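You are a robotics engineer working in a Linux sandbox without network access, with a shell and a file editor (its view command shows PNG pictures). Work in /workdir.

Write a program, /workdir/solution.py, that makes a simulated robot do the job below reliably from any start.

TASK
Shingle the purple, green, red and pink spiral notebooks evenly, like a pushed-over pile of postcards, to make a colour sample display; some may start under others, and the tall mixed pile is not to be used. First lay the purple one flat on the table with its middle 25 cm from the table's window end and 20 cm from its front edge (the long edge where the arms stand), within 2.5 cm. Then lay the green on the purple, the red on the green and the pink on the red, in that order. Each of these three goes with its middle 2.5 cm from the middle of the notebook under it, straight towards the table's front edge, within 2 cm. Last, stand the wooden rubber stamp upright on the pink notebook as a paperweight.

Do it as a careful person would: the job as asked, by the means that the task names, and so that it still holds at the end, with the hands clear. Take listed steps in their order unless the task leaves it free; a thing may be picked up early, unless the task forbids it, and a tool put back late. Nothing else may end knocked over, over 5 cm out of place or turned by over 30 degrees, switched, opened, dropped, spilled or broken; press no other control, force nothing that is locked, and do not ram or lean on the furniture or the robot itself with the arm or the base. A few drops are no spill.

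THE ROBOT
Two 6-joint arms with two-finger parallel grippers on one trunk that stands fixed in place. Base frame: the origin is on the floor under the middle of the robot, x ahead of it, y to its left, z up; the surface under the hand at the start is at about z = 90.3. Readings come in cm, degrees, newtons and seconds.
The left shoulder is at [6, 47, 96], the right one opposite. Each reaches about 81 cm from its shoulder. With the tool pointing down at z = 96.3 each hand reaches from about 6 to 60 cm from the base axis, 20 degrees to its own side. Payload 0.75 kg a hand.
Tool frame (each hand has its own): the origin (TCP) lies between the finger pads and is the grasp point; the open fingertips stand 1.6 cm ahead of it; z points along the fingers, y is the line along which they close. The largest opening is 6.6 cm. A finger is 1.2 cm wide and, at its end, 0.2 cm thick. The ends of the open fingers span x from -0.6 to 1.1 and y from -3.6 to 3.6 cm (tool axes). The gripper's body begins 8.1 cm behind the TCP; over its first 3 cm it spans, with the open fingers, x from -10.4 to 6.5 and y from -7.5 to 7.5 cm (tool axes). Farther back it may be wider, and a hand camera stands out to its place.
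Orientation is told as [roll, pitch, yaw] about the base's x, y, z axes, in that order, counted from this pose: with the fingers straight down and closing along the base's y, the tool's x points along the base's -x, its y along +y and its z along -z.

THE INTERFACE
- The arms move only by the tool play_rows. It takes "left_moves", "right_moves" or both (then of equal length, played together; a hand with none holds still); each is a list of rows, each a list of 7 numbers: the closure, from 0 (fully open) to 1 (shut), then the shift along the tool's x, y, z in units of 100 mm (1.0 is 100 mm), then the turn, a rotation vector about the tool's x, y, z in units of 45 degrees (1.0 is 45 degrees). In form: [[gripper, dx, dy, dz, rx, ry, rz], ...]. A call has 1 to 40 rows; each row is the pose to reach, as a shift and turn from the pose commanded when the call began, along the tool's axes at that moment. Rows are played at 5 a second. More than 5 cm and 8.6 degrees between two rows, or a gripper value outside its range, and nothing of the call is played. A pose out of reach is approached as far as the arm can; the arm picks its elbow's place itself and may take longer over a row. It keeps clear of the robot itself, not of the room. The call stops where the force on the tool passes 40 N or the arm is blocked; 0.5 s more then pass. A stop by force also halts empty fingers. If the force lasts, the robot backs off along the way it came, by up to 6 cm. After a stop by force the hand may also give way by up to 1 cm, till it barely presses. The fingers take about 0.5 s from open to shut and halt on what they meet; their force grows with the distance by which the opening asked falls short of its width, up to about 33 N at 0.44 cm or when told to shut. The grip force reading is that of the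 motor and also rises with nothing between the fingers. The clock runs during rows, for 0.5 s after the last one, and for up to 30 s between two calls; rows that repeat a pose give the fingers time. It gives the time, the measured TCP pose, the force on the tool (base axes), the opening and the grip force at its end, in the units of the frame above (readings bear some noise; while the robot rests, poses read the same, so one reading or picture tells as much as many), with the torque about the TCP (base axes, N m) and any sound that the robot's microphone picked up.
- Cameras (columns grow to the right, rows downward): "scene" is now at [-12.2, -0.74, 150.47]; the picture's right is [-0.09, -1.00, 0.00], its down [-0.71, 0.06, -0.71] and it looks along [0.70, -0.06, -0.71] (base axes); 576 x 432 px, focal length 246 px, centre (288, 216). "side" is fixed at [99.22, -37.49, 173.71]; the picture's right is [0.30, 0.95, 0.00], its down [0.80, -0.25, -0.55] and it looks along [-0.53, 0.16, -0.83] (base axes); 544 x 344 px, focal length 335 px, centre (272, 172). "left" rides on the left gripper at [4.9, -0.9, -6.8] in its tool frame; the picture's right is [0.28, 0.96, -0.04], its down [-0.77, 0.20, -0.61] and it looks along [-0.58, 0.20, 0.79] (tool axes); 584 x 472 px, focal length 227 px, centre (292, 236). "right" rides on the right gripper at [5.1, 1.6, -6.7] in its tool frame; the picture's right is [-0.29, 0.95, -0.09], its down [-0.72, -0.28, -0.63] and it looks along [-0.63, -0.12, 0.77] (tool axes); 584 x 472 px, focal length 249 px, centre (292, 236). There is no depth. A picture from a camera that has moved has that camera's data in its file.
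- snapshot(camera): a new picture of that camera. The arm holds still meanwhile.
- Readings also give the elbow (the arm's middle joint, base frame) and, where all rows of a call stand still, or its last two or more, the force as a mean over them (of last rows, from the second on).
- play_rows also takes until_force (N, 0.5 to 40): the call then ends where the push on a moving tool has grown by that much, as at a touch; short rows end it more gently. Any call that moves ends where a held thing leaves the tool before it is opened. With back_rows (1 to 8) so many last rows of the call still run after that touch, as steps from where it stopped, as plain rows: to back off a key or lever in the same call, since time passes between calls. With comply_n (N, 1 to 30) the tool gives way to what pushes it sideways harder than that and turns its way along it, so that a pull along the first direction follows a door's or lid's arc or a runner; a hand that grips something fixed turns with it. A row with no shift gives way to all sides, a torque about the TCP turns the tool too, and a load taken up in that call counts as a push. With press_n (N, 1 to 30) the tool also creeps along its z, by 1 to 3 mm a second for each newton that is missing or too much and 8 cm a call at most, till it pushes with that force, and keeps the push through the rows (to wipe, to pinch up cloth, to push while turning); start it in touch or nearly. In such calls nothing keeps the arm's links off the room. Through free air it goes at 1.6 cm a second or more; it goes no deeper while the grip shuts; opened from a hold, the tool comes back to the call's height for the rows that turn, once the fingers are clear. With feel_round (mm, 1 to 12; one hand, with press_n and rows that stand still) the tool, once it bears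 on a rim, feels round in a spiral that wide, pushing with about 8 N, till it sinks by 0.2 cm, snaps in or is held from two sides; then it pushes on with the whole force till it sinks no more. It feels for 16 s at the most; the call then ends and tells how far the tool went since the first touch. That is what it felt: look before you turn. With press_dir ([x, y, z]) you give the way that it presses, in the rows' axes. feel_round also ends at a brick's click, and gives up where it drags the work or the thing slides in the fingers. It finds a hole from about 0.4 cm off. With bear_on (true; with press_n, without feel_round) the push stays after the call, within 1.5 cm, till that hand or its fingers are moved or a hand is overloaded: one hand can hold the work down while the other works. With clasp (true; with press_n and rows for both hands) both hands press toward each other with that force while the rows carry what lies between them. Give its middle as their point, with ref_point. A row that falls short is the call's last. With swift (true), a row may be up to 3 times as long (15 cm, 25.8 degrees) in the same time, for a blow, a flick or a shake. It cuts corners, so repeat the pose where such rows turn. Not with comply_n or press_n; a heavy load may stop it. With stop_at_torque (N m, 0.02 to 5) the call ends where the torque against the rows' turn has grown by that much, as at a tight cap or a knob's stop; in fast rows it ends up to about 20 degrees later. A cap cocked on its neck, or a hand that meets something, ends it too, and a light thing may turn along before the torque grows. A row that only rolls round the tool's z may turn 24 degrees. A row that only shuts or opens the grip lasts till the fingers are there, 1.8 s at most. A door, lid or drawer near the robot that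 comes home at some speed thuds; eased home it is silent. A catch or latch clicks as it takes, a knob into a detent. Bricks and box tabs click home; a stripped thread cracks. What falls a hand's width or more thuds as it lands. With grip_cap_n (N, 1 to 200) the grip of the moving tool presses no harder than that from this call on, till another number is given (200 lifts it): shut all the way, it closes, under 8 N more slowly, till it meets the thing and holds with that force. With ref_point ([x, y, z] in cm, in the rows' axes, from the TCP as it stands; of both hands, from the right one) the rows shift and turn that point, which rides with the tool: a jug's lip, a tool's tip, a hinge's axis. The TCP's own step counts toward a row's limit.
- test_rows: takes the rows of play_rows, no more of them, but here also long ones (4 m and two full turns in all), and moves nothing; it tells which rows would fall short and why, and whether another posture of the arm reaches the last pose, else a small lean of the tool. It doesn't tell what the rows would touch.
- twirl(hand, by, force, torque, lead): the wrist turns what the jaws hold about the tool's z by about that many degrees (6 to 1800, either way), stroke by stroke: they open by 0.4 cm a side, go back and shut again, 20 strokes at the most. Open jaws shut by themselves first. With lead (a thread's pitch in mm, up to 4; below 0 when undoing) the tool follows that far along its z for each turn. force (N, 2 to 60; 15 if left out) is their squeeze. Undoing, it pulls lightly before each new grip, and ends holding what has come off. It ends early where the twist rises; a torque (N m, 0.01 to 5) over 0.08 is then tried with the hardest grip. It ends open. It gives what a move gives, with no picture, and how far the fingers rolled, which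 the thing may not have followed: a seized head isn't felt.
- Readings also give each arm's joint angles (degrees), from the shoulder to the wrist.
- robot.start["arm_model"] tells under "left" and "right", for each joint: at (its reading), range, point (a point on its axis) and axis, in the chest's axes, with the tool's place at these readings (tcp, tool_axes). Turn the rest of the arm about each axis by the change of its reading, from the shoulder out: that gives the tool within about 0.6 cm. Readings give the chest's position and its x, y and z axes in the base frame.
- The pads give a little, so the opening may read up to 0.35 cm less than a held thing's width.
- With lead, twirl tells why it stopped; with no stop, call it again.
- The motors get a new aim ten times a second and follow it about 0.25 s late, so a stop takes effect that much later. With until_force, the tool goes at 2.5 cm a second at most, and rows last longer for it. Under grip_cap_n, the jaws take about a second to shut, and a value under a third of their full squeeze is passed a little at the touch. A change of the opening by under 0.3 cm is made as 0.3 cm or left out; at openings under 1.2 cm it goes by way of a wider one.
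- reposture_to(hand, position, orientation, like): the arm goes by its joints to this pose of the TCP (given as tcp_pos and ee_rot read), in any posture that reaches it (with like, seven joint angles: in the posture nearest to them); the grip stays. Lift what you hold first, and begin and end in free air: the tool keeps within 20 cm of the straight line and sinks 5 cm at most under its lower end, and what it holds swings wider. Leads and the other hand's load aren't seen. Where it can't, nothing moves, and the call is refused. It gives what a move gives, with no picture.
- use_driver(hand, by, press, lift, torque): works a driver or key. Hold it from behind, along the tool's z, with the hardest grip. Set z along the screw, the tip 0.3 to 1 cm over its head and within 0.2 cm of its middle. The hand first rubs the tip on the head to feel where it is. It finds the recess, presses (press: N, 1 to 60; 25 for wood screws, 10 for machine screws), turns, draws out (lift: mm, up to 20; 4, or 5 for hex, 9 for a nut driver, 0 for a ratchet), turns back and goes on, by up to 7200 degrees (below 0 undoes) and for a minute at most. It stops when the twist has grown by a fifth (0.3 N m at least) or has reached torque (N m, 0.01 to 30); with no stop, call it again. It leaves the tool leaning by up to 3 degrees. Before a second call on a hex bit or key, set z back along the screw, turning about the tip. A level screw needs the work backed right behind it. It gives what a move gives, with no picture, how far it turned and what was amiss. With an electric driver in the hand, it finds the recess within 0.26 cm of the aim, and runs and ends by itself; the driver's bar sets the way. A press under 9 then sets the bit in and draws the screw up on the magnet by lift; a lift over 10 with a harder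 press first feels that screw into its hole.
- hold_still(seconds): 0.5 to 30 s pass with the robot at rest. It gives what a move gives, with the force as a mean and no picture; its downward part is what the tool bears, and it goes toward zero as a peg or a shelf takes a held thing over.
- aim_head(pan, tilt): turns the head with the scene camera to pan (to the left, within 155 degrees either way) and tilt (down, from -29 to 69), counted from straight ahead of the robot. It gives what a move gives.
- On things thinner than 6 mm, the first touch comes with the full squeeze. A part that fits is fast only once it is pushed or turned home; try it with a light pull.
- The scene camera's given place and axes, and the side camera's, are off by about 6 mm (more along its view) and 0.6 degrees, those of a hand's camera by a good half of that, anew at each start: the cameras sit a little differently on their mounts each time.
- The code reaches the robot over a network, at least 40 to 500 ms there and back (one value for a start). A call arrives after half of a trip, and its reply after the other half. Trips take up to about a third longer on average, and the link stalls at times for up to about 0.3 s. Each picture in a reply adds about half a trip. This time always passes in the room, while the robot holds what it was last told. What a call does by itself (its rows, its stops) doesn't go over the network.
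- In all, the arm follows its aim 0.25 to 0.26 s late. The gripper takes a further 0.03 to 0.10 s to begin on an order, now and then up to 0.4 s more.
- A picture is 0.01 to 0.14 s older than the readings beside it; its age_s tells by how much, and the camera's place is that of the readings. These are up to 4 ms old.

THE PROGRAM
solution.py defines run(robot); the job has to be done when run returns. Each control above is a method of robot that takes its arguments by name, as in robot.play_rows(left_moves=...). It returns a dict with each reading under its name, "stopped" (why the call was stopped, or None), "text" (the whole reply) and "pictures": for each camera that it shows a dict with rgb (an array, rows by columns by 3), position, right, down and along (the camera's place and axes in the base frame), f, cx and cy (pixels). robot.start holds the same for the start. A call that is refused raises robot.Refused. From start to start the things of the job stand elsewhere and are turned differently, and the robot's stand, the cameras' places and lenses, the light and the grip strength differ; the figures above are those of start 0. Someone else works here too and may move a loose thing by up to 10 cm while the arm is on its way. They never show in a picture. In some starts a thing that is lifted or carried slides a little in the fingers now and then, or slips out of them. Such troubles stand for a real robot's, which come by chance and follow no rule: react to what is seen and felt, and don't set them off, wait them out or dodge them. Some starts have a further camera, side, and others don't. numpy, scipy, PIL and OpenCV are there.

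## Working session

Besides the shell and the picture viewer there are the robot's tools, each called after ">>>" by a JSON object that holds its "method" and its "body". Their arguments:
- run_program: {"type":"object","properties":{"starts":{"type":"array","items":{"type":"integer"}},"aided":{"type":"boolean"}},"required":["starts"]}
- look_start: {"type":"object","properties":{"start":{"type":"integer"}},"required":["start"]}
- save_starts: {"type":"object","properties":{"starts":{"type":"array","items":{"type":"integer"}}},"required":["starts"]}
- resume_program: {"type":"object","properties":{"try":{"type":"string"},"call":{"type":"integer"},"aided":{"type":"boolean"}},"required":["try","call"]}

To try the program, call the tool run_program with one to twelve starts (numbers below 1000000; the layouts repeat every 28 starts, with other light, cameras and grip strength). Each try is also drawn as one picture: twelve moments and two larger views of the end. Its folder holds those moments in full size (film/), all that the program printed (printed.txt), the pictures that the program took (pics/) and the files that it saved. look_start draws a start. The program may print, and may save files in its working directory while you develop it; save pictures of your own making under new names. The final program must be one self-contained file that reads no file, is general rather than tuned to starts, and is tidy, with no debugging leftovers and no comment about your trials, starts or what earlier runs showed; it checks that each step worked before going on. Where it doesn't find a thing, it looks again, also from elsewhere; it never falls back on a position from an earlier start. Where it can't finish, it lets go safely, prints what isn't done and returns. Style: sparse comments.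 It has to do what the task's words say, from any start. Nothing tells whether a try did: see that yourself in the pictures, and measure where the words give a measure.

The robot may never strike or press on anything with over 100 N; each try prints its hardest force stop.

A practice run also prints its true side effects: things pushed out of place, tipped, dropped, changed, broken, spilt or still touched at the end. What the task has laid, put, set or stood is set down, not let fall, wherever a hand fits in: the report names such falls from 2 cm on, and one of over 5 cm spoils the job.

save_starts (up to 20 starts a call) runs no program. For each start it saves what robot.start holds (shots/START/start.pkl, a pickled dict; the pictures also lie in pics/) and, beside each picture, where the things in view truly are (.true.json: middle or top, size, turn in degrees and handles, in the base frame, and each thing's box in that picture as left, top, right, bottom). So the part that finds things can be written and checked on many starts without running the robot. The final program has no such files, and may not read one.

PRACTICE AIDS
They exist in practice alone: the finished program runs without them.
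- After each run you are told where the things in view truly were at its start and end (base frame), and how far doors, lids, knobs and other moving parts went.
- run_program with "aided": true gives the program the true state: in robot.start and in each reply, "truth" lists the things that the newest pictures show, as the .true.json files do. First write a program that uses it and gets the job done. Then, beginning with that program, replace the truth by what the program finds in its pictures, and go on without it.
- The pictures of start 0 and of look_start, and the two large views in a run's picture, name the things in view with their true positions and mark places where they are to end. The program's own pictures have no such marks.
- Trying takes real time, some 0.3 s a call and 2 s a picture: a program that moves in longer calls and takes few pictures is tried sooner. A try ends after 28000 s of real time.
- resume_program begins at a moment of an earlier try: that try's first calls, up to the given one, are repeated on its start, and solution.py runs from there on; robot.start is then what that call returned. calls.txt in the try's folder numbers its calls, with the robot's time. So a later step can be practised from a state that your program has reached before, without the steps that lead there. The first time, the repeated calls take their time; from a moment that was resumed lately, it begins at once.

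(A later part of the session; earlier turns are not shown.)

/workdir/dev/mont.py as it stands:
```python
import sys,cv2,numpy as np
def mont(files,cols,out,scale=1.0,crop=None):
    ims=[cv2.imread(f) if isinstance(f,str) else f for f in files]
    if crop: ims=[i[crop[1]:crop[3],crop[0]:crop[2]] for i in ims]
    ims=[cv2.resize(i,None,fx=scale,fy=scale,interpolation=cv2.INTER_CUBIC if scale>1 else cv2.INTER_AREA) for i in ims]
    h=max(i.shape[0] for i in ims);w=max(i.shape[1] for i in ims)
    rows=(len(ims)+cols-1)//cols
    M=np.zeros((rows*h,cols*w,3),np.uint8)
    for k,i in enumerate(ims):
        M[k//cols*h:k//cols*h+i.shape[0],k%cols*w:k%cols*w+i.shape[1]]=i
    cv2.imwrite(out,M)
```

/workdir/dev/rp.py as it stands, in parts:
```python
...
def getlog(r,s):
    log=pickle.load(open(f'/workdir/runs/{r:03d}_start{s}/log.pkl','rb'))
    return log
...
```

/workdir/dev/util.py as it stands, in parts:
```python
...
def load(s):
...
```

```bash
cd /workdir/dev && cat rp.py t22.py t23.py nv.sh ls.py tl.py dv.py; ls /workdir /workdir/runs* 2>/dev/null | head -60
```

```text
import pickle,cv2,numpy as np
def getlog(r,s):
    log=pickle.load(open(f'/workdir/runs/{r:03d}_start{s}/log.pkl','rb'))
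    return log
def pic(log,n):
    (c,p),=list(log[n][2]['pictures'].items())[:1]
    return {**p,'rgb':cv2.imdecode(p['rgb'],1)}
from p2 import *
from rp import *
import glob,re,sys,time
from multiprocessing import Pool
np.set_printoptions(precision=2,suppress=True,linewidth=220)
def one(d):
    cv2.setNumThreads(1)
    r,s=map(int,re.findall(r'\d+',d));log=getlog(r,s);fr=find_table(pic(log,4),90.);out=[]
    for l in open(d+'/notes.txt'):
        m=re.match(r'(\d+) \d+s (locate|stamp \[)',l)
        if m and 'scene' in log[int(m[1])][2]['pictures']:
            p=pic(log,int(m[1]));v=View(p['rgb'],Camera.of(p).within(*fr));sc=[];t=time.process_time()
            for c in ORDER:
                b=find_book(v,c,1.6);sc.append('%2.0f%s'%(100*find_book.score,'*' if b else ' '))
            out.append(' '.join(sc))
    return f'{s:3d} '+' | '.join(out)
for l in Pool(4).map(one,sorted(glob.glob(sys.argv[1]))): print(l)
from p1 import *
from util import *
from multiprocessing import Pool
def one(s):
    cv2.setNumThreads(1)
    d,tr=load(s);p=d['pictures']['scene']
    try: fr=find_table(p,tr['corner'][2])
    except Trouble as e: return f'{s} {e}'
    v=View(p['rgb'],Camera.of(p).within(*fr));sc=[]
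    for c in ORDER: b=find_book(v,c,1.6);sc.append('%2.0f%s'%(100*find_book.score,'*' if b else ' '))
    return f'{s}: '+''.join(sc)
print(' | '.join(Pool(2).map(one,starts())))
#!/bin/bash
# nv.sh run start [pattern]
grep -E "${3:-resid|miss|TROUBLE|LOST|NUDGED|TWIST|STOPPED|SOUND|stands|dz}" /workdir/runs/$(printf %03d $1)_start$2/notes.txt | awk '{k=$0; sub(/^[0-9]+ [0-9]+s /,"",k); if ($3=="miss" && last[$4]) next; if ($3=="miss") last[$4]=1; if ($3=="NUDGED") delete last; print}' | tr -s ' ' | cut -c1-170
import re,sys,glob,numpy as np
np.set_printoptions(precision=2,suppress=True,linewidth=220)
A=[]
for d in sorted(sum([glob.glob(f'/workdir/runs/{int(r):03d}_*') for r in sys.argv[1:]],[])):
    out=[];res=None;ev=[]
    for l in open(d+'/notes.txt'):
        m=re.match(r'\d+ \d+s resid (\w+) \[(.*?)\] (\S+)',l)
        if m: res=(m[1][0],np.array(m[2].split(),float),float(m[3]))
        m=re.match(r'\d+ \d+s held (LOST )?(\w+)',l)
        if m: col=m[2]; res=('?',np.full(3,np.nan),np.nan)
        m=re.match(r'\d+ \d+s miss (\w+) \[(.*?)\] (\S+)',l)
        if m and res and m[1]==col:
            e=-np.array(m[2].split(),float);out.append('%s(%.1f %.1f %.0f)>(%.1f %.1f %.0f)'%(res[0],*res[1][:2],res[2],*e[:2],float(m[3])));A.append([res[0]=='l',*res[1][:2],res[2],*e[:2],float(m[3])]);res=None
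        if re.search('TROUBLE|NUDGED|TWIST|STOPPED|SOUND|(track|held) LOST',l): ev.append(' '.join(l.split()[:1]+l.split()[2:9]))
    print(d.split('/')[-1],*out,*ev)
A=np.array(A,float);print(np.nanmean(A,0),np.nanstd(A,0));A=A[~np.isnan(A).any(1)];print([round(np.corrcoef(A[:,i],A[:,i+3])[0,1],2) for i in (1,2,3)])
import sys
from p2 import *
from rp import *
np.set_printoptions(precision=1,suppress=True,linewidth=220)
r,s,a,b=map(int,sys.argv[1:5]);log=getlog(r,s)
tr=log[0][2]['truth'];tab=[t for t in tr if 'table' in t['name']][0];zt=tab['top'][2]
top=sorted([t for t in tr if t['name']=='spiral notebook' and zt+.7<t['centre'][2]<zt+2],key=lambda t:t['centre'][1])
v=np.array(top[1]['centre'])-top[0]['centre'];v[2]=0;v/=norm(v);u=np.array([v[1],-v[0],0]);O=np.array(tab['top'])-28*u+25*v;R=np.column_stack([u,v,Z]);yaw=np.degrees(np.arctan2(u[1],u[0]))
prev=[]
for n in range(a,b+1):
    name,k,o=log[n];h='left' if 'left_moves' in k else 'right'
    T=[f"{t['name'][0]}{R.T@(t['centre']-O)} y{wrap(t['yaw']-yaw+90,180):.0f} t{t['tilt']}" for t in o.get('truth',[]) if t['name'] in('spiral notebook','rubber stamp') and (R.T@(t['centre']-O))[1]>-62]
    x=f"{h[0]} rows{len(k[h+'_moves'])} {'P' if 'press_n' in k else ''} tcp{R.T@(o[h+'_tcp_pos']-O)} F{np.array(o[h+'_wrist_force'])} o{o[h+'_opening']}" if name=='play_rows' else k
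    print(n,'%.1f'%o.get('time_s',0),x,*[t for t in T if t not in prev],o.get('stopped') or '');prev=T
import sys,glob,cv2,pickle,numpy as np
from mont import mont
# dv.py cols scale run:start n n n run:start n ... (drawn picture if there is one); scene pictures are cropped
ims=[]
for a in sys.argv[3:]:
    if ':' in a:
        r,s=a.split(':');run=f'/workdir/runs/{int(r):03d}_start{s}';log=pickle.load(open(run+'/log.pkl','rb'));continue
    n=int(a)
    (c,p),=list(log[n][2]['pictures'].items())[:1]
    im=cv2.imread(f'{run}/d{n:03d}.jpg') if glob.glob(f'{run}/d{n:03d}.jpg') else cv2.resize(cv2.imdecode(p['rgb'],1)[...,::-1],None,fx=2,fy=2)
    if c=='scene': im=cv2.resize(im[160:632,290:874],None,fx=2,fy=2,interpolation=cv2.INTER_CUBIC)
    cv2.putText(im,f'{s}:{n}',(5,55),0,2,(0,255,255),4);ims.append(im)
mont(ims,int(sys.argv[1]),'/tmp/a.png',float(sys.argv[2]))
/workdir:
dev
pics
runs
shots
solution.py
start0

/workdir/runs:
004_start0
005_start0
006_start0
007_start0
008_start1
008_start2
008_start3
008_start4
009_start10
009_start5
009_start6
009_start7
009_start8
009_start9
010_start18
010_start9
011_start21
011_start9
012_start11
012_start12
012_start13
012_start14
013_start15
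013_start16
013_start17
013_start19
013_start20
013_start22
```

```bash
cd /workdir/dev && python3 -c "
from rp import *
log=getlog(13,17)
for n in (92,93,94,95):
    name,k,o=log[n]
    print(n,name,{a:(len(b) if isinstance(b,list) else b) for a,b in k.items()})
    print({a:b for a,b in o.items() if a not in('pictures','truth','text')})
print(log[93][2]['text'])
"; python3 tl.py 13 17 84 98
python3 - <<'E'
import glob,pickle,collections
c=collections.Counter()
for d in sorted(glob.glob('/workdir/runs/*/log.pkl')):
    log=pickle.load(open(d,'rb'))
    for i,(name,k,o) in enumerate(log):
        for key in o:
            if not key.startswith(('left_','right_')) and key not in ('pictures','truth','text','stopped','time_s','chest position','chest axes','head pan, tilt','arm_model'):
                c[key]+=1
                if 'reach' in key: print(d,i,key,o[key])
print(c)
E
```

```text
92 play_rows {'right_moves': 8}
{'stopped': None, 'time_s': 139.5, 'left_tcp_pos': [28.03, 42.09, 112.28], 'left_ee_rot': [-0.9, -9.6, 0.4], 'left_wrist_force': [9.4, -3.7, 7.7], 'left_ft_torque': [0.13, 0.14, 0.06], 'left_opening': 6.6, 'left_grasp_force': 0.2, 'left_joint angles': [13.9, -30.1, 0.0, 106.5, -1.5, 94.1, 13.9], 'left_elbow': [-3.59, 49.41, 124.91], 'right_tcp_pos': [53.89, -6.09, 95.83], 'right_ee_rot': [1.3, -24.5, 39.2], 'right_wrist_force': [-16.5, -14.5, -8.5], 'right_ft_torque': [0.26, -0.31, -0.04], 'right_opening': 0.0, 'right_grasp_force': 25.1, 'right_joint angles': [40.2, 42.6, 0.0, 47.5, 1.0, 65.5, 0.4], 'right_elbow': [24.9, -31.1, 113.98], "right joints allow a turn about the tool's z of": [170.0, -170.0], 'chest position': [-0.01, -0.01, 96.0], 'chest axes': [[1.0, 0.0, 0.0], [0.0, 1.0, 0.0], [0.0, 0.0, 1.0]], 'head pan, tilt': [0.1, 47.9]}
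93 play_rows {'right_moves': 12}
{'stopped': None, 'time_s': 140.7, 'left_tcp_pos': [28.03, 42.09, 112.28], 'left_ee_rot': [-0.9, -9.6, 0.4], 'left_wrist_force': [9.4, -3.4, 8.8], 'left_ft_torque': [0.14, 0.18, 0.06], 'left_opening': 6.6, 'left_grasp_force': 0.2, 'left_joint angles': [13.9, -30.1, 0.0, 106.5, -1.5, 94.1, 13.9], 'left_elbow': [-3.59, 49.41, 124.91], 'right_tcp_pos': [53.88, -6.28, 104.87], 'right_ee_rot': [1.3, -25.5, 39.5], 'right_wrist_force': [-12.9, -9.4, -4.2], 'right_ft_torque': [0.19, -0.26, -0.01], 'right_opening': 0.0, 'right_grasp_force': 24.6, 'right_joint angles': [40.1, 50.2, 0.0, 15.7, 1.0, 88.6, 0.4], 'right_elbow': [26.6, -29.71, 110.6], 'right hand out of reach, approached as far as the arm can': 'row 2 (row 2: the arm is stretched; short by 1.2 cm and 0.0 degrees)', "right joints allow a turn about the tool's z of": [170.0, -170.0], 'chest position': [-0.01, -0.01, 96.0], 'chest axes': [[1.0, 0.0, 0.0], [0.0, 1.0, 0.0], [0.0, 0.0, 1.0]], 'head pan, tilt': [0.1, 47.9]}
94 snapshot {'camera': 'scene'}
{'stopped': None, 'taken': ''}
95 play_rows {'right_moves': 9}
{'stopped': None, 'time_s': 143.5, 'left_tcp_pos': [28.03, 42.09, 112.28], 'left_ee_rot': [-0.9, -9.6, 0.4], 'left_wrist_force': [9.0, -3.2, 8.4], 'left_ft_torque': [0.12, 0.18, 0.09], 'left_opening': 6.6, 'left_grasp_force': 0.1, 'left_joint angles': [13.9, -30.1, 0.0, 106.5, -1.5, 94.1, 13.9], 'left_elbow': [-3.59, 49.41, 124.91], 'right_tcp_pos': [53.6, -5.27, 103.71], 'right_ee_rot': [1.1, -25.3, 40.6], 'right_wrist_force': [9.0, 7.0, 3.9], 'right_ft_torque': [-0.24, 0.42, 0.03], 'right_opening': 6.6, 'right_grasp_force': 0.0, 'right_joint angles': [40.9, 51.0, 0.0, 16.4, 1.0, 87.3, 0.2], 'right_elbow': [26.48, -29.31, 110.21], 'right hand out of reach, approached as far as the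 arm can': 'row 1 (row 1: the arm is stretched; short by 2.7 cm and 3.0 degrees)', "right joints allow a turn about the tool's z of": [170.0, -170.0], 'chest position': [-0.01, -0.01, 96.0], 'chest axes': [[1.0, 0.0, 0.0], [0.0, 1.0, 0.0], [0.0, 0.0, 1.0]], 'head pan, tilt': [0.1, 47.9]}
time_s: 140.7
left_tcp_pos: [28.03, 42.09, 112.28]
left_ee_rot: [-0.9, -9.6, 0.4]
left_wrist_force: [9.4, -3.4, 8.8]
left_ft_torque: [0.14, 0.18, 0.06]
left_opening: 6.6
left_grasp_force: 0.2
left_joint angles: [13.9, -30.1, 0.0, 106.5, -1.5, 94.1, 13.9]
left_elbow: [-3.59, 49.41, 124.91]
right_tcp_pos: [53.88, -6.28, 104.87]
right_ee_rot: [1.3, -25.5, 39.5]
right_wrist_force: [-12.9, -9.4, -4.2]
right_ft_torque: [0.19, -0.26, -0.01]
right_opening: 0.0
right_grasp_force: 24.6
right_joint angles: [40.1, 50.2, 0.0, 15.7, 1.0, 88.6, 0.4]
right_elbow: [26.6, -29.71, 110.6]
right hand out of reach, approached as far as the arm can: row 2 (row 2: the arm is stretched; short by 1.2 cm and 0.0 degrees)
right joints allow a turn about the tool's z of: [170.0, -170.0]
chest position: [-0.01, -0.01, 96.0]
chest axes: [[1.0, 0.0, 0.0], [0.0, 1.0, 0.0], [0.0, 0.0, 1.0]]
head pan, tilt: [0.1, 47.9]
84 129.4 r rows1  tcp[ 25.9 -26.1   3.4] F[-12.3  -8.8  -3.6] o0.0 s[ 20.  -25.    0.3] y3 t0 s[ 18.6 -25.4   1.1] y0 t0 s[ 12.  -11.2   1.1] y0 t0 s[ 13.4 -10.8   0.3] y0 t0 r[ 28.8 -41.9   3.8] y-28 t0 
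85 130.4 r rows1  tcp[ 26.1 -25.9   4. ] F[-16.9 -14.9  -2.7] o0.0 
86 131.2 r rows1  tcp[ 26.2 -26.    3.5] F[6.  5.2 6.8] o0.0 
87 133.7 r rows9  tcp[ 24.  -26.2   2.5] F[22.  17.2  7.2] o0.0 s[ 18.4 -25.1   0.3] y3 t0 s[ 17.  -25.4   1.1] y0 t0 
88 134.6 r rows1  tcp[ 23.2 -26.2   2.5] F[19.8 14.7  4.8] o0.0 s[ 17.6 -24.9   0.3] y3 t0 s[ 16.1 -25.3   1.1] y0 t0 
89 135.4 r rows1  tcp[ 23.  -26.1   2.5] F[-3.1 -4.9 -3.5] o0.0 s[ 15.9 -25.3   1.1] y0 t0 
90 136.4 r rows1  tcp[ 22.9 -26.    3. ] F[-13.4 -13.3  -5.2] o0.0 s[ 15.8 -25.3   1.1] y0 t0 
91 137.3 r rows1  tcp[ 23.1 -25.9   3.3] F[-7.9 -5.4 -0.3] o0.0 
92 139.5 r rows8  tcp[ 25.7 -25.9   6.6] F[-16.5 -14.5  -8.5] o0.0 
93 140.7 r rows12  tcp[ 25.7 -26.1  15.7] F[-12.9  -9.4  -4.2] o0.0 
94 0.0 {'camera': 'scene'} 
95 143.5 r rows9  tcp[ 25.5 -25.1  14.5] F[9.  7.  3.9] o6.6 
96 0.0 {'camera': 'right'} 
97 144.7 r rows10  tcp[ 25.5 -25.1  14.5] F[9.1 7.5 3.8] o6.6 
98 145.5 r rows11  tcp[ 25.8 -24.8  14.5] F[4.1 2.8 5.7] o6.6 
/workdir/runs/010_start18/log.pkl 124 left hand out of reach, approached as far as the arm can row 5 (row 5: the arm would meet the robot's body; short by 1.0 cm and 2.0 degrees)
/workdir/runs/010_start18/log.pkl 125 left hand out of reach, approached as far as the arm can row 1 (row 1: the arm would meet the robot's body; short by 2.2 cm and 2.0 degrees)
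/workdir/runs/010_start18/log.pkl 126 left hand out of reach, approached as far as the arm can row 1 (row 1: the arm would meet the robot's body; short by 2.2 cm and 2.0 degrees)
/workdir/runs/010_start18/log.pkl 127 left hand out of reach, approached as far as the arm can row 1 (row 1: the arm would meet the robot's body; short by 2.2 cm and 2.0 degrees)
/workdir/runs/010_start18/log.pkl 128 left hand out of reach, approached as far as the arm can row 1 (row 1: the arm would meet the robot's body; short by 2.3 cm and 2.0 degrees)
/workdir/runs/010_start18/log.pkl 135 left hand out of reach, approached as far as the arm can row 1 (row 1: the arm would meet the robot's body; short by 2.2 cm and 2.0 degrees)
/workdir/runs/010_start18/log.pkl 136 left hand out of reach, approached as far as the arm can row 1 (row 1: the arm would meet the robot's body; short by 2.2 cm and 2.0 degrees)
/workdir/runs/010_start18/log.pkl 137 left hand out of reach, approached as far as the arm can row 1 (row 1: the arm would meet the robot's body; short by 2.0 cm and 2.0 degrees)
/workdir/runs/010_start18/log.pkl 138 left hand out of reach, approached as far as the arm can row 1 (row 1: the arm would meet the robot's body; short by 2.1 cm and 2.0 degrees)
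/workdir/runs/010_start18/log.pkl 145 left hand out of reach, approached as far as the arm can row 1 (row 1: the arm would meet the robot's body; short by 1.9 cm and 2.0 degrees)
/workdir/runs/010_start18/log.pkl 146 left hand out of reach, approached as far as the arm can row 1 (row 1: the arm would meet the robot's body; short by 1.9 cm and 2.0 degrees)
/workdir/runs/010_start18/log.pkl 147 left hand out of reach, approached as far as the arm can row 1 (row 1: the arm would meet the robot's body; short by 2.0 cm and 2.0 degrees)
/workdir/runs/010_start18/log.pkl 148 left hand out of reach, approached as far as the arm can row 1 (row 1: the arm would meet the robot's body; short by 2.0 cm and 2.0 degrees)
/workdir/runs/010_start18/log.pkl 155 left hand out of reach, approached as far as the arm can row 1 (row 1: the arm would meet the robot's body; short by 2.0 cm and 2.0 degrees)
/workdir/runs/010_start18/log.pkl 156 left hand out of reach, approached as far as the arm can row 1 (row 1: the arm would meet the robot's body; short by 1.9 cm and 2.0 degrees)
/workdir/runs/010_start18/log.pkl 157 left hand out of reach, approached as far as the arm can row 1 (row 1: the arm would meet the robot's body; short by 1.9 cm and 2.0 degrees)
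/workdir/runs/010_start18/log.pkl 158 left hand out of reach, approached as far as the arm can row 1 (row 1: the arm would meet the robot's body; short by 1.8 cm and 2.0 degrees)
/workdir/runs/010_start18/log.pkl 165 left hand out of reach, approached as far as the arm can row 1 (row 1: the arm would meet the robot's body; short by 2.2 cm and 2.0 degrees)
/workdir/runs/010_start18/log.pkl 166 left hand out of reach, approached as far as the arm can row 1 (row 1: the arm would meet the robot's body; short by 2.1 cm and 2.0 degrees)
/workdir/runs/010_start18/log.pkl 167 left hand out of reach, approached as far as the arm can row 1 (row 1: the arm would meet the robot's body; short by 1.8 cm and 2.0 degrees)
/workdir/runs/010_start18/log.pkl 168 left hand out of reach, approached as far as the arm can row 1 (row 1: the arm would meet the robot's body; short by 2.0 cm and 2.0 degrees)
/workdir/runs/010_start18/log.pkl 175 left hand out of reach, approached as far as the arm can row 1 (row 1: the arm would meet the robot's body; short by 2.0 cm and 2.0 degrees)
/workdir/runs/010_start18/log.pkl 176 left hand out of reach, approached as far as the arm can row 1 (row 1: the arm would meet the robot's body; short by 2.0 cm and 2.0 degrees)
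/workdir/runs/010_start18/log.pkl 177 left hand out of reach, approached as far as the arm can row 1 (row 1: the arm would meet the robot's body; short by 1.9 cm and 2.0 degrees)
/workdir/runs/010_start18/log.pkl 178 left hand out of reach, approached as far as the arm can row 1 (row 1: the arm would meet the robot's body; short by 1.9 cm and 2.0 degrees)
/workdir/runs/010_start18/log.pkl 185 left hand out of reach, approached as far as the arm can row 1 (row 1: the arm would meet the robot's body; short by 1.9 cm and 2.0 degrees)
/workdir/runs/010_start18/log.pkl 186 left hand out of reach, approached as far as the arm can row 1 (row 1: the arm would meet the robot's body; short by 1.9 cm and 2.0 degrees)
/workdir/runs/010_start18/log.pkl 187 left hand out of reach, approached as far as the arm can row 1 (row 1: the arm would meet the robot's body; short by 1.9 cm and 2.0 degrees)
/workdir/runs/010_start18/log.pkl 188 left hand out of reach, approached as far as the arm can row 1 (row 1: the arm would meet the robot's body; short by 1.9 cm and 2.0 degrees)
/workdir/runs/010_start18/log.pkl 195 left hand out of reach, approached as far as the arm can row 1 (row 1: the arm would meet the robot's body; short by 2.0 cm and 2.0 degrees)
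/workdir/runs/010_start18/log.pkl 196 left hand out of reach, approached as far as the arm can row 1 (row 1: the arm would meet the robot's body; short by 1.9 cm and 2.0 degrees)
/workdir/runs/010_start18/log.pkl 197 left hand out of reach, approached as far as the arm can row 1 (row 1: the arm would meet the robot's body; short by 1.9 cm and 2.0 degrees)
/workdir/runs/010_start18/log.pkl 198 left hand out of reach, approached as far as the arm can row 1 (row 1: the arm would meet the robot's body; short by 2.0 cm and 2.0 degrees)
/workdir/runs/010_start18/log.pkl 205 left hand out of reach, approached as far as the arm can row 1 (row 1: the arm would meet the robot's body; short by 2.0 cm and 2.0 degrees)
/workdir/runs/010_start18/log.pkl 206 left hand out of reach, approached as far as the arm can row 1 (row 1: the arm would meet the robot's body; short by 2.0 cm and 2.0 degrees)
/workdir/runs/010_start18/log.pkl 207 left hand out of reach, approached as far as the arm can row 1 (row 1: the arm would meet the robot's body; short by 2.0 cm and 2.0 degrees)
/workdir/runs/010_start18/log.pkl 208 left hand out of reach, approached as far as the arm can row 1 (row 1: the arm would meet the robot's body; short by 2.0 cm and 2.0 degrees)
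/workdir/runs/010_start9/log.pkl 48 right hand out of reach, approached as far as the arm can row 4 (row 4: the arm would meet the robot's body; short by 0.4 cm and 1.0 degrees)
/workdir/runs/010_start9/log.pkl 49 right hand out of reach, approached as far as the arm can row 1 (row 1: the arm would meet the robot's body; short by 1.7 cm and 2.0 degrees)
/workdir/runs/010_start9/log.pkl 50 right hand out of reach, approached as far as the arm can row 1 (row 1: the arm would meet the robot's body; short by 1.4 cm and 2.0 degrees)
/workdir/runs/010_start9/log.pkl 51 right hand out of reach, approached as far as the arm can row 1 (row 1: the arm would meet the robot's body; short by 1.4 cm and 2.0 degrees)
/workdir/runs/010_start9/log.pkl 52 right hand out of reach, approached as far as the arm can row 1 (row 1: the arm would meet the robot's body; short by 1.4 cm and 2.0 degrees)
/workdir/runs/010_start9/log.pkl 54 right hand out of reach, approached as far as the arm can row 1 (row 1: the arm would meet the robot's body; short by 1.2 cm and 1.0 degrees)
/workdir/runs/010_start9/log.pkl 55 right hand out of reach, approached as far as the arm can row 1 (row 1: the arm would meet the robot's body; short by 1.2 cm and 1.0 degrees)
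/workdir/runs/010_start9/log.pkl 56 right hand out of reach, approached as far as the arm can row 1 (row 1: the arm would meet the robot's body; short by 1.3 cm and 1.0 degrees)
/workdir/runs/010_start9/log.pkl 57 right hand out of reach, approached as far as the arm can row 1 (row 1: the arm would meet the robot's body; short by 1.1 cm and 1.0 degrees)
/workdir/runs/010_start9/log.pkl 63 right hand out of reach, approached as far as the arm can row 3 (row 3: the arm would meet the robot's body; short by 0.5 cm and 1.0 degrees)
/workdir/runs/010_start9/log.pkl 64 right hand out of reach, approached as far as the arm can row 1 (row 1: the arm would meet the robot's body; short by 1.7 cm and 2.0 degrees)
/workdir/runs/010_start9/log.pkl 65 right hand out of reach, approached as far as the arm can row 1 (row 1: the arm would meet the robot's body; short by 1.6 cm and 2.0 degrees)
/workdir/runs/010_start9/log.pkl 66 right hand out of reach, approached as far as the arm can row 1 (row 1: the arm would meet the robot's body; short by 1.6 cm and 2.0 degrees)
/workdir/runs/010_start9/log.pkl 67 right hand out of reach, approached as far as the arm can row 1 (row 1: the arm would meet the robot's body; short by 1.7 cm and 2.0 degrees)
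/workdir/runs/010_start9/log.pkl 74 right hand out of reach, approached as far as the arm can row 1 (row 1: the arm would meet the robot's body; short by 1.7 cm and 1.0 degrees)
/workdir/runs/010_start9/log.pkl 75 right hand out of reach, approached as far as the arm can row 1 (row 1: the arm would meet the robot's body; short by 1.5 cm and 2.0 degrees)
/workdir/runs/010_start9/log.pkl 76 right hand out of reach, approached as far as the arm can row 1 (row 1: the arm would meet the robot's body; short by 1.4 cm and 1.0 degrees)
/workdir/runs/010_start9/log.pkl 77 right hand out of reach, approached as far as the arm can row 1 (row 1: the arm would meet the robot's body; short by 1.5 cm and 1.0 degrees)
/workdir/runs/010_start9/log.pkl 84 right hand out of reach, approached as far as the arm can row 1 (row 1: the arm would meet the robot's body; short by 1.7 cm and 1.0 degrees)
< truncated lines 102-107 >
...rt by 1.3 cm and 1.0 degrees)
/workdir/runs/010_start9/log.pkl 92 right hand out of reach, approached as far as the arm can row 1 (row 1: the arm would meet the robot's body; short by 1.2 cm and 1.0 degrees)
/workdir/runs/010_start9/log.pkl 99 right hand out of reach, approached as far as the arm can row 1 (row 1: the arm would meet the robot's body; short by 1.6 cm and 1.0 degrees)
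/workdir/runs/010_start9/log.pkl 100 right hand out of reach, approached as far as the arm can row 1 (row 1: the arm would meet the robot's body; short by 1.4 cm and 1.0 degrees)
/workdir/runs/010_start9/log.pkl 101 right hand out of reach, approached as far as the arm can row 1 (row 1: the arm would meet the robot's body; short by 1.3 cm and 1.0 degrees)
/workdir/runs/010_start9/log.pkl 102 right hand out of reach, approached as far as the arm can row 1 (row 1: the arm would meet the robot's body; short by 1.2 cm and 1.0 degrees)
/workdir/runs/010_start9/log.pkl 104 right hand out of reach, approached as far as the arm can row 1 (row 1: the arm would meet the robot's body; short by 1.2 cm and 1.0 degrees)
/workdir/runs/010_start9/log.pkl 105 right hand out of reach, approached as far as the arm can row 1 (row 1: the arm would meet the robot's body; short by 1.1 cm and 1.0 degrees)
/workdir/runs/010_start9/log.pkl 106 right hand out of reach, approached as far as the arm can row 1 (row 1: the arm would meet the robot's body; short by 1.2 cm and 1.0 degrees)
/workdir/runs/010_start9/log.pkl 107 right hand out of reach, approached as far as the arm can row 1 (row 1: the arm would meet the robot's body; short by 1.2 cm and 1.0 degrees)
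/workdir/runs/010_start9/log.pkl 116 right hand out of reach, approached as far as the arm can row 1 (row 1: the arm would meet the robot's body; short by 1.5 cm and 1.0 degrees)
/workdir/runs/010_start9/log.pkl 117 right hand out of reach, approached as far as the arm can row 1 (row 1: the arm would meet the robot's body; short by 1.4 cm and 1.0 degrees)
/workdir/runs/010_start9/log.pkl 118 right hand out of reach, approached as far as the arm can row 1 (row 1: the arm would meet the robot's body; short by 1.5 cm and 1.0 degrees)
/workdir/runs/010_start9/log.pkl 119 right hand out of reach, approached as far as the arm can row 1 (row 1: the arm would meet the robot's body; short by 1.5 cm and 1.0 degrees)
/workdir/runs/010_start9/log.pkl 121 right hand out of reach, approached as far as the arm can row 1 (row 1: the arm would meet the robot's body; short by 1.2 cm and 1.0 degrees)
/workdir/runs/010_start9/log.pkl 122 right hand out of reach, approached as far as the arm can row 1 (row 1: the arm would meet the robot's body; short by 1.1 cm and 1.0 degrees)
/workdir/runs/010_start9/log.pkl 123 right hand out of reach, approached as far as the arm can row 1 (row 1: the arm would meet the robot's body; short by 1.1 cm and 1.0 degrees)
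/workdir/runs/010_start9/log.pkl 124 right hand out of reach, approached as far as the arm can row 1 (row 1: the arm would meet the robot's body; short by 1.2 cm and 1.0 degrees)
/workdir/runs/010_start9/log.pkl 133 right hand out of reach, approached as far as the arm can row 1 (row 1: the arm would meet the robot's body; short by 1.6 cm and 1.0 degrees)
/workdir/runs/010_start9/log.pkl 134 right hand out of reach, approached as far as the arm can row 1 (row 1: the arm would meet the robot's body; short by 1.4 cm and 1.0 degrees)
/workdir/runs/010_start9/log.pkl 135 right hand out of reach, approached as far as the arm can row 1 (row 1: the arm would meet the robot's body; short by 1.5 cm and 1.0 degrees)
/workdir/runs/010_start9/log.pkl 136 right hand out of reach, approached as far as the arm can row 1 (row 1: the arm would meet the robot's body; short by 1.5 cm and 1.0 degrees)
/workdir/runs/010_start9/log.pkl 138 right hand out of reach, approached as far as the arm can row 1 (row 1: the arm would meet the robot's body; short by 1.2 cm and 0.0 degrees)
/workdir/runs/010_start9/log.pkl 139 right hand out of reach, approached as far as the arm can row 1 (row 1: the arm would meet the robot's body; short by 1.2 cm and 0.0 degrees)
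/workdir/runs/010_start9/log.pkl 140 right hand out of reach, approached as far as the arm can row 1 (row 1: the arm would meet the robot's body; short by 1.2 cm and 0.0 degrees)
/workdir/runs/010_start9/log.pkl 141 right hand out of reach, approached as far as the arm can row 1 (row 1: the arm would meet the robot's body; short by 1.2 cm and 0.0 degrees)
/workdir/runs/010_start9/log.pkl 148 right hand out of reach, approached as far as the arm can row 1 (row 1: the arm would meet the robot's body; short by 1.4 cm and 1.0 degrees)
/workdir/runs/010_start9/log.pkl 149 right hand out of reach, approached as far as the arm can row 1 (row 1: the arm would meet the robot's body; short by 1.4 cm and 1.0 degrees)
/workdir/runs/010_start9/log.pkl 150 right hand out of reach, approached as far as the arm can row 1 (row 1: the arm would meet the robot's body; short by 1.4 cm and 1.0 degrees)
/workdir/runs/010_start9/log.pkl 151 right hand out of reach, approached as far as the arm can row 1 (row 1: the arm would meet the robot's body; short by 1.3 cm and 1.0 degrees)
/workdir/runs/010_start9/log.pkl 152 right hand out of reach, approached as far as the arm can row 1 (row 1: the arm would meet the robot's body; short by 0.6 cm and 0.0 degrees)
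/workdir/runs/010_start9/log.pkl 153 right hand out of reach, approached as far as the arm can row 1 (row 1: the arm would meet the robot's body; short by 3.3 cm and 1.0 degrees)
/workdir/runs/010_start9/log.pkl 154 right hand out of reach, approached as far as the arm can row 1 (row 1: the arm would meet the robot's body; short by 2.9 cm and 1.0 degrees)
/workdir/runs/010_start9/log.pkl 155 right hand out of reach, approached as far as the arm can row 1 (row 1: the arm would meet the robot's body; short by 3.1 cm and 1.0 degrees)
/workdir/runs/010_start9/log.pkl 156 right hand out of reach, approached as far as the arm can row 1 (row 1: the arm would meet the robot's body; short by 3.2 cm and 1.0 degrees)
/workdir/runs/010_start9/log.pkl 162 right hand out of reach, approached as far as the arm can row 3 (row 3: the arm would meet the robot's body; short by 0.3 cm and 1.0 degrees)
/workdir/runs/010_start9/log.pkl 163 right hand out of reach, approached as far as the arm can row 1 (row 1: the arm would meet the robot's body; short by 3.3 cm and 2.0 degrees)
/workdir/runs/010_start9/log.pkl 164 right hand out of reach, approached as far as the arm can row 1 (row 1: the arm would meet the robot's body; short by 3.1 cm and 1.0 degrees)
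/workdir/runs/010_start9/log.pkl 165 right hand out of reach, approached as far as the arm can row 1 (row 1: the arm would meet the robot's body; short by 3.3 cm and 1.0 degrees)
/workdir/runs/010_start9/log.pkl 166 right hand out of reach, approached as far as the arm can row 1 (row 1: the arm would meet the robot's body; short by 3.2 cm and 1.0 degrees)
/workdir/runs/010_start9/log.pkl 173 right hand out of reach, approached as far as the arm can row 1 (row 1: the arm would meet the robot's body; short by 3.5 cm and 2.0 degrees)
/workdir/runs/010_start9/log.pkl 174 right hand out of reach, approached as far as the arm can row 1 (row 1: the arm would meet the robot's body; short by 3.5 cm and 2.0 degrees)
/workdir/runs/010_start9/log.pkl 175 right hand out of reach, approached as far as the arm can row 1 (row 1: the arm would meet the robot's body; short by 3.5 cm and 2.0 degrees)
/workdir/runs/010_start9/log.pkl 176 right hand out of reach, approached as far as the arm can row 1 (row 1: the arm would meet the robot's body; short by 3.5 cm and 2.0 degrees)
/workdir/runs/013_start17/log.pkl 93 right hand out of reach, approached as far as the arm can row 2 (row 2: the arm is stretched; short by 1.2 cm and 0.0 degrees)
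/workdir/runs/013_start17/log.pkl 95 right hand out of reach, approached as far as the arm can row 1 (row 1: the arm is stretched; short by 2.7 cm and 3.0 degrees)
/workdir/runs/013_start17/log.pkl 97 right hand out of reach, approached as far as the arm can row 1 (row 1: the arm is stretched; short by 1.5 cm and 1.0 degrees)
/workdir/runs/013_start17/log.pkl 98 right hand out of reach, approached as far as the arm can row 1 (row 1: the arm is stretched; short by 3.7 cm and 0.0 degrees)
/workdir/runs/013_start17/log.pkl 99 right hand out of reach, approached as far as the arm can row 1 (row 1: the arm is stretched; short by 4.6 cm and 4.0 degrees)
/workdir/runs/013_start17/log.pkl 101 right hand out of reach, approached as far as the arm can row 1 (row 1: the arm is stretched; short by 2.5 cm and 3.0 degrees)
/workdir/runs/013_start17/log.pkl 103 right hand out of reach, approached as far as the arm can row 1 (row 1: the arm is stretched; short by 1.3 cm and 0.0 degrees)
/workdir/runs/013_start17/log.pkl 104 right hand out of reach, approached as far as the arm can row 1 (row 1: the arm is stretched; short by 3.4 cm and 0.0 degrees)
/workdir/runs/013_start17/log.pkl 105 right hand out of reach, approached as far as the arm can row 1 (row 1: the arm is stretched; short by 4.6 cm and 4.0 degrees)
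/workdir/runs/013_start17/log.pkl 107 right hand out of reach, approached as far as the arm can row 1 (row 1: the arm is stretched; short by 2.6 cm and 3.0 degrees)
/workdir/runs/013_start17/log.pkl 109 right hand out of reach, approached as far as the arm can row 1 (row 1: the arm is stretched; short by 1.3 cm and 0.0 degrees)
/workdir/runs/013_start17/log.pkl 110 right hand out of reach, approached as far as the arm can row 1 (row 1: the arm is stretched; short by 3.2 cm and 0.0 degrees)
/workdir/runs/013_start17/log.pkl 111 right hand out of reach, approached as far as the arm can row 1 (row 1: the arm is stretched; short by 4.1 cm and 4.0 degrees)
/workdir/runs/013_start17/log.pkl 113 right hand out of reach, approached as far as the arm can row 1 (row 1: the arm is stretched; short by 2.6 cm and 3.0 degrees)
/workdir/runs/013_start17/log.pkl 115 right hand out of reach, approached as far as the arm can row 1 (row 1: the arm is stretched; short by 1.5 cm and 0.0 degrees)
/workdir/runs/013_start17/log.pkl 116 right hand out of reach, approached as far as the arm can row 1 (row 1: the arm is stretched; short by 3.2 cm and 0.0 degrees)
/workdir/runs/013_start17/log.pkl 117 right hand out of reach, approached as far as the arm can row 1 (row 1: the arm is stretched; short by 4.5 cm and 5.0 degrees)
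/workdir/runs/013_start17/log.pkl 119 right hand out of reach, approached as far as the arm can row 1 (row 1: the arm is stretched; short by 2.5 cm and 3.0 degrees)
/workdir/runs/013_start17/log.pkl 121 right hand out of reach, approached as far as the arm can row 1 (row 1: the arm is stretched; short by 1.4 cm and 0.0 degrees)
/workdir/runs/013_start17/log.pkl 122 right hand out of reach, approached as far as the arm can row 1 (row 1: the arm is stretched; short by 3.2 cm and 0.0 degrees)
/workdir/runs/013_start17/log.pkl 123 right hand out of reach, approached as far as the arm can row 1 (row 1: the arm is stretched; short by 4.2 cm and 4.0 degrees)
/workdir/runs/013_start17/log.pkl 125 right hand out of reach, approached as far as the arm can row 1 (row 1: the arm is stretched; short by 2.5 cm and 3.0 degrees)
/workdir/runs/013_start17/log.pkl 127 right hand out of reach, approached as far as the arm can row 1 (row 1: the arm is stretched; short by 1.5 cm and 1.0 degrees)
/workdir/runs/013_start17/log.pkl 128 right hand out of reach, approached as far as the arm can row 1 (row 1: the arm is stretched; short by 3.1 cm and 0.0 degrees)
/workdir/runs/013_start17/log.pkl 129 right hand out of reach, approached as far as the arm can row 1 (row 1: the arm is stretched; short by 4.2 cm and 4.0 degrees)
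/workdir/runs/013_start17/log.pkl 131 right hand out of reach, approached as far as the arm can row 1 (row 1: the arm is stretched; short by 2.4 cm and 4.0 degrees)
/workdir/runs/013_start17/log.pkl 133 right hand out of reach, approached as far as the arm can row 1 (row 1: the arm is stretched; short by 1.4 cm and 1.0 degrees)
/workdir/runs/013_start17/log.pkl 134 right hand out of reach, approached as far as the arm can row 1 (row 1: the arm is stretched; short by 3.1 cm and 0.0 degrees)
/workdir/runs/013_start17/log.pkl 135 right hand out of reach, approached as far as the arm can row 1 (row 1: the arm is stretched; short by 3.9 cm and 4.0 degrees)
/workdir/runs/013_start17/log.pkl 137 right hand out of reach, approached as far as the arm can row 1 (row 1: the arm is stretched; short by 3.3 cm and 5.0 degrees)
/workdir/runs/013_start17/log.pkl 139 right hand out of reach, approached as far as the arm can row 1 (row 1: the arm is stretched; short by 1.3 cm and 1.0 degrees)
/workdir/runs/013_start17/log.pkl 140 right hand out of reach, approached as far as the arm can row 1 (row 1: the arm is stretched; short by 3.3 cm and 0.0 degrees)
/workdir/runs/013_start17/log.pkl 141 right hand out of reach, approached as far as the arm can row 1 (row 1: the arm is stretched; short by 3.4 cm and 4.0 degrees)
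/workdir/runs/013_start17/log.pkl 143 right hand out of reach, approached as far as the arm can row 1 (row 1: the arm is stretched; short by 3.3 cm and 5.0 degrees)
/workdir/runs/013_start17/log.pkl 145 right hand out of reach, approached as far as the arm can row 1 (row 1: the arm is stretched; short by 1.3 cm and 1.0 degrees)
/workdir/runs/013_start17/log.pkl 146 right hand out of reach, approached as far as the arm can row 1 (row 1: the arm is stretched; short by 3.1 cm and 0.0 degrees)
/workdir/runs/013_start17/log.pkl 147 right hand out of reach, approached as far as the arm can row 1 (row 1: the arm is stretched; short by 3.9 cm and 4.0 degrees)
/workdir/runs/013_start17/log.pkl 149 right hand out of reach, approached as far as the arm can row 1 (row 1: the arm is stretched; short by 2.7 cm and 3.0 degrees)
/workdir/runs/013_start17/log.pkl 151 right hand out of reach, approached as far as the arm can row 1 (row 1: the arm is stretched; short by 1.4 cm and 1.0 degrees)
/workdir/runs/013_start17/log.pkl 152 right hand out of reach, approached as far as the arm can row 1 (row 1: the arm is stretched; short by 3.6 cm and 0.0 degrees)
/workdir/runs/013_start17/log.pkl 153 right hand out of reach, approached as far as the arm can row 1 (row 1: the arm is stretched; short by 0.6 cm and 1.0 degrees)
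/workdir/runs/013_start17/log.pkl 154 right hand out of reach, approached as far as the arm can row 1 (row 1: the arm is stretched; short by 3.6 cm and 1.0 degrees)
Counter({"right joints allow a turn about the tool's z of": 2861, 'taken': 1221, "left joints allow a turn about the tool's z of": 361, 'right hand out of reach, approached as far as the arm can': 110, 'left hand out of reach, approached as far as the arm can': 37})
```

```bash
cd /workdir/dev && grep -E "align|bias|TROUBLE" ../runs/013_start20/notes.txt | cut -c1-200 | sed -n 1,28p; echo; grep -E "align|bias|TROUBLE" ../runs/013_start22/notes.txt | cut -c1-200 | sed -n 1,12p; python3 dv.py 2 0.5 13:20 120 13:22 37
```

```text
7 9s align right purple [-0.37  0.43  0.77  1.9   1.59 -0.43] [1. 1. 1. 1. 1. 1. 1. 1.]
7 9s   bias [-0.37  0.43  0.77] [ 1.9   1.59 -0.43] [ 43.2 -13.    0.  107.8  -0.4  60.3   0.2]
17 25s align right purple [ 0.93 -0.14 -1.06 -0.27  0.23  0.86] [1. 1. 1. 1. 1. 1. 1. 1.]
17 25s   bias [ 0.56  0.29 -0.29] [1.62 1.83 0.42] [ 44.5 -16.    0.  111.3  -2.8  58.6   0.8]
27 39s align right purple [-0.25 -0.2  -0.07  0.22 -0.14 -0.9 ] [1. 1. 1. 1. 1. 1. 1. 1.]
27 39s   bias [ 0.31  0.09 -0.36] [ 1.85  1.67 -0.47] [ 48.5 -20.2   0.  114.5  -4.3  59.5   4.1]
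37 56s align right purple [ 0.11 -0.83 -0.78 -2.28 -0.07 -0.48] [1.   1.   0.8  0.85 1.   1.   0.95 0.9 ]
37 56s   bias [ 0.42 -0.75 -1.13] [-0.42  1.59 -0.98] [ 98.8   9.    0.  117.3 -63.5  89.1  38.8]
59 88s align right green [-0.17  0.88  0.76  2.1  -0.13  0.05] [1.   0.95 0.8  1.   1.   1.   1.   1.  ]
59 88s   bias [ 0.25  0.14 -0.37] [ 1.68  1.48 -0.9 ] [ 48.3 -16.3   0.  112.7  -2.   57.3   1.7]
68 103s align right green [ 0.09 -0.9  -0.76 -2.    0.1  -0.01] [1.   1.   0.8  0.85 1.   1.   0.95 1.  ]
68 103s   bias [ 0.34 -0.76 -1.13] [-0.32  1.56 -0.94] [ 99.2  10.3   0.  116.3 -62.4  89.2  39.7]
90 135s align left red [ 0.91 -0.21 -0.82  6.39 -1.67 -1.32] [1. 1. 1. 1. 1. 1. 1. 1.]
90 135s   bias [ 0.91 -0.21 -0.82] [ 6.39 -1.67 -1.32] [44.2  0.   0.  95.   0.5 60.1 -0.4]
100 150s align left red [ 0.01 -0.02 -0.29  0.05  0.28 -1.06] [1.   1.   1.   1.   0.75 1.   1.   1.  ]
100 150s   bias [ 0.92 -0.23 -1.12] [ 6.42 -1.45 -2.39] [43.  -6.2  0.  99.6  6.6 57.1 -1.5]
110 164s align left red [ 0.05 -0.05  0.05  0.06 -0.3  -0.32] [1.  1.  1.  1.  0.7 1.  1.  1. ]
110 164s   bias [ 0.97 -0.27 -1.06] [ 6.48 -1.76 -2.7 ] [ 44.9  -9.8   0.  103.1   5.5  57.2   0.6]
120 181s align left red [-0.6   0.28  2.56 -5.53 -3.57 -1.16] [0.75 0.   0.8  0.   0.6  0.   0.75 0.3 ]
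120 181s TROUBLE the red notebook is not where it was
125 191s align left red [ -4.74   0.     0.47  -5.64 -12.8   -0.77] [0.8  0.   0.6  0.   0.05 0.   0.2  0.  ]
125 191s TROUBLE the red notebook is not where it was
130 201s align left red [ 0.16  1.19  1.07 -2.56 -6.58  1.6 ] [0.35 0.1  0.45 0.   0.15 0.   0.15 0.  ]
130 201s TROUBLE the red notebook is not where it was
135 211s align left red [ 0.35  0.17  0.87 -0.4  -7.09  4.58] [0.3  0.45 0.45 0.   0.1  0.   0.2  0.  ]
135 211s TROUBLE the red notebook is not where it was
140 221s align left red [-0.52  0.01  2.43 -5.02 -3.8  -0.93] [0.6  0.   0.7  0.   0.5  0.   0.55 0.  ]
140 221s TROUBLE the red notebook is not where it was

7 10s align right purple [ 0.45 -0.41 -0.48  4.11  3.39 -2.75] [1. 1. 1. 1. 1. 1. 1. 1.]
7 10s   bias [ 0.45 -0.41 -0.48] [ 4.11  3.39 -2.75] [ 40.  -22.6   0.  114.9   0.1  62.    0. ]
17 24s align right purple [-0.26  0.06  0.01 -0.14  0.59  0.17] [1.  1.  0.8 1.  1.  1.  1.  1. ]
17 24s   bias [ 0.19 -0.35 -0.47] [ 3.95  3.98 -2.6 ] [ 48.3 -28.8   0.  117.2  -6.6  65.3   2.8]
27 39s align right purple [-0.03  0.06 -0.05 -0.18  0.25  0.07] [1.   0.95 0.7  1.   1.   1.   1.   1.  ]
27 39s   bias [ 0.15 -0.29 -0.52] [ 3.76  4.23 -2.55] [ 51.3 -33.2   0.  120.5  -6.9  66.2   3. ]
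37 55s align right purple [  0.04   3.65   0.06 -11.78   2.43 -20.15] [0.95 0.05 0.2  0.3  0.55 0.   0.4  0.05]
37 55s TROUBLE the purple notebook is not where it was
42 66s align right purple [  0.23   3.56  -0.18 -11.39   1.99 -19.37] [1.   0.05 0.15 0.25 0.55 0.   0.4  0.05]
42 66s TROUBLE the purple notebook is not where it was
47 76s align right purple [  0.01   3.37   0.09 -11.49   2.47 -19.03] [0.95 0.1  0.2  0.2  0.6  0.   0.4  0.05]
47 76s TROUBLE the purple notebook is not where it was
```

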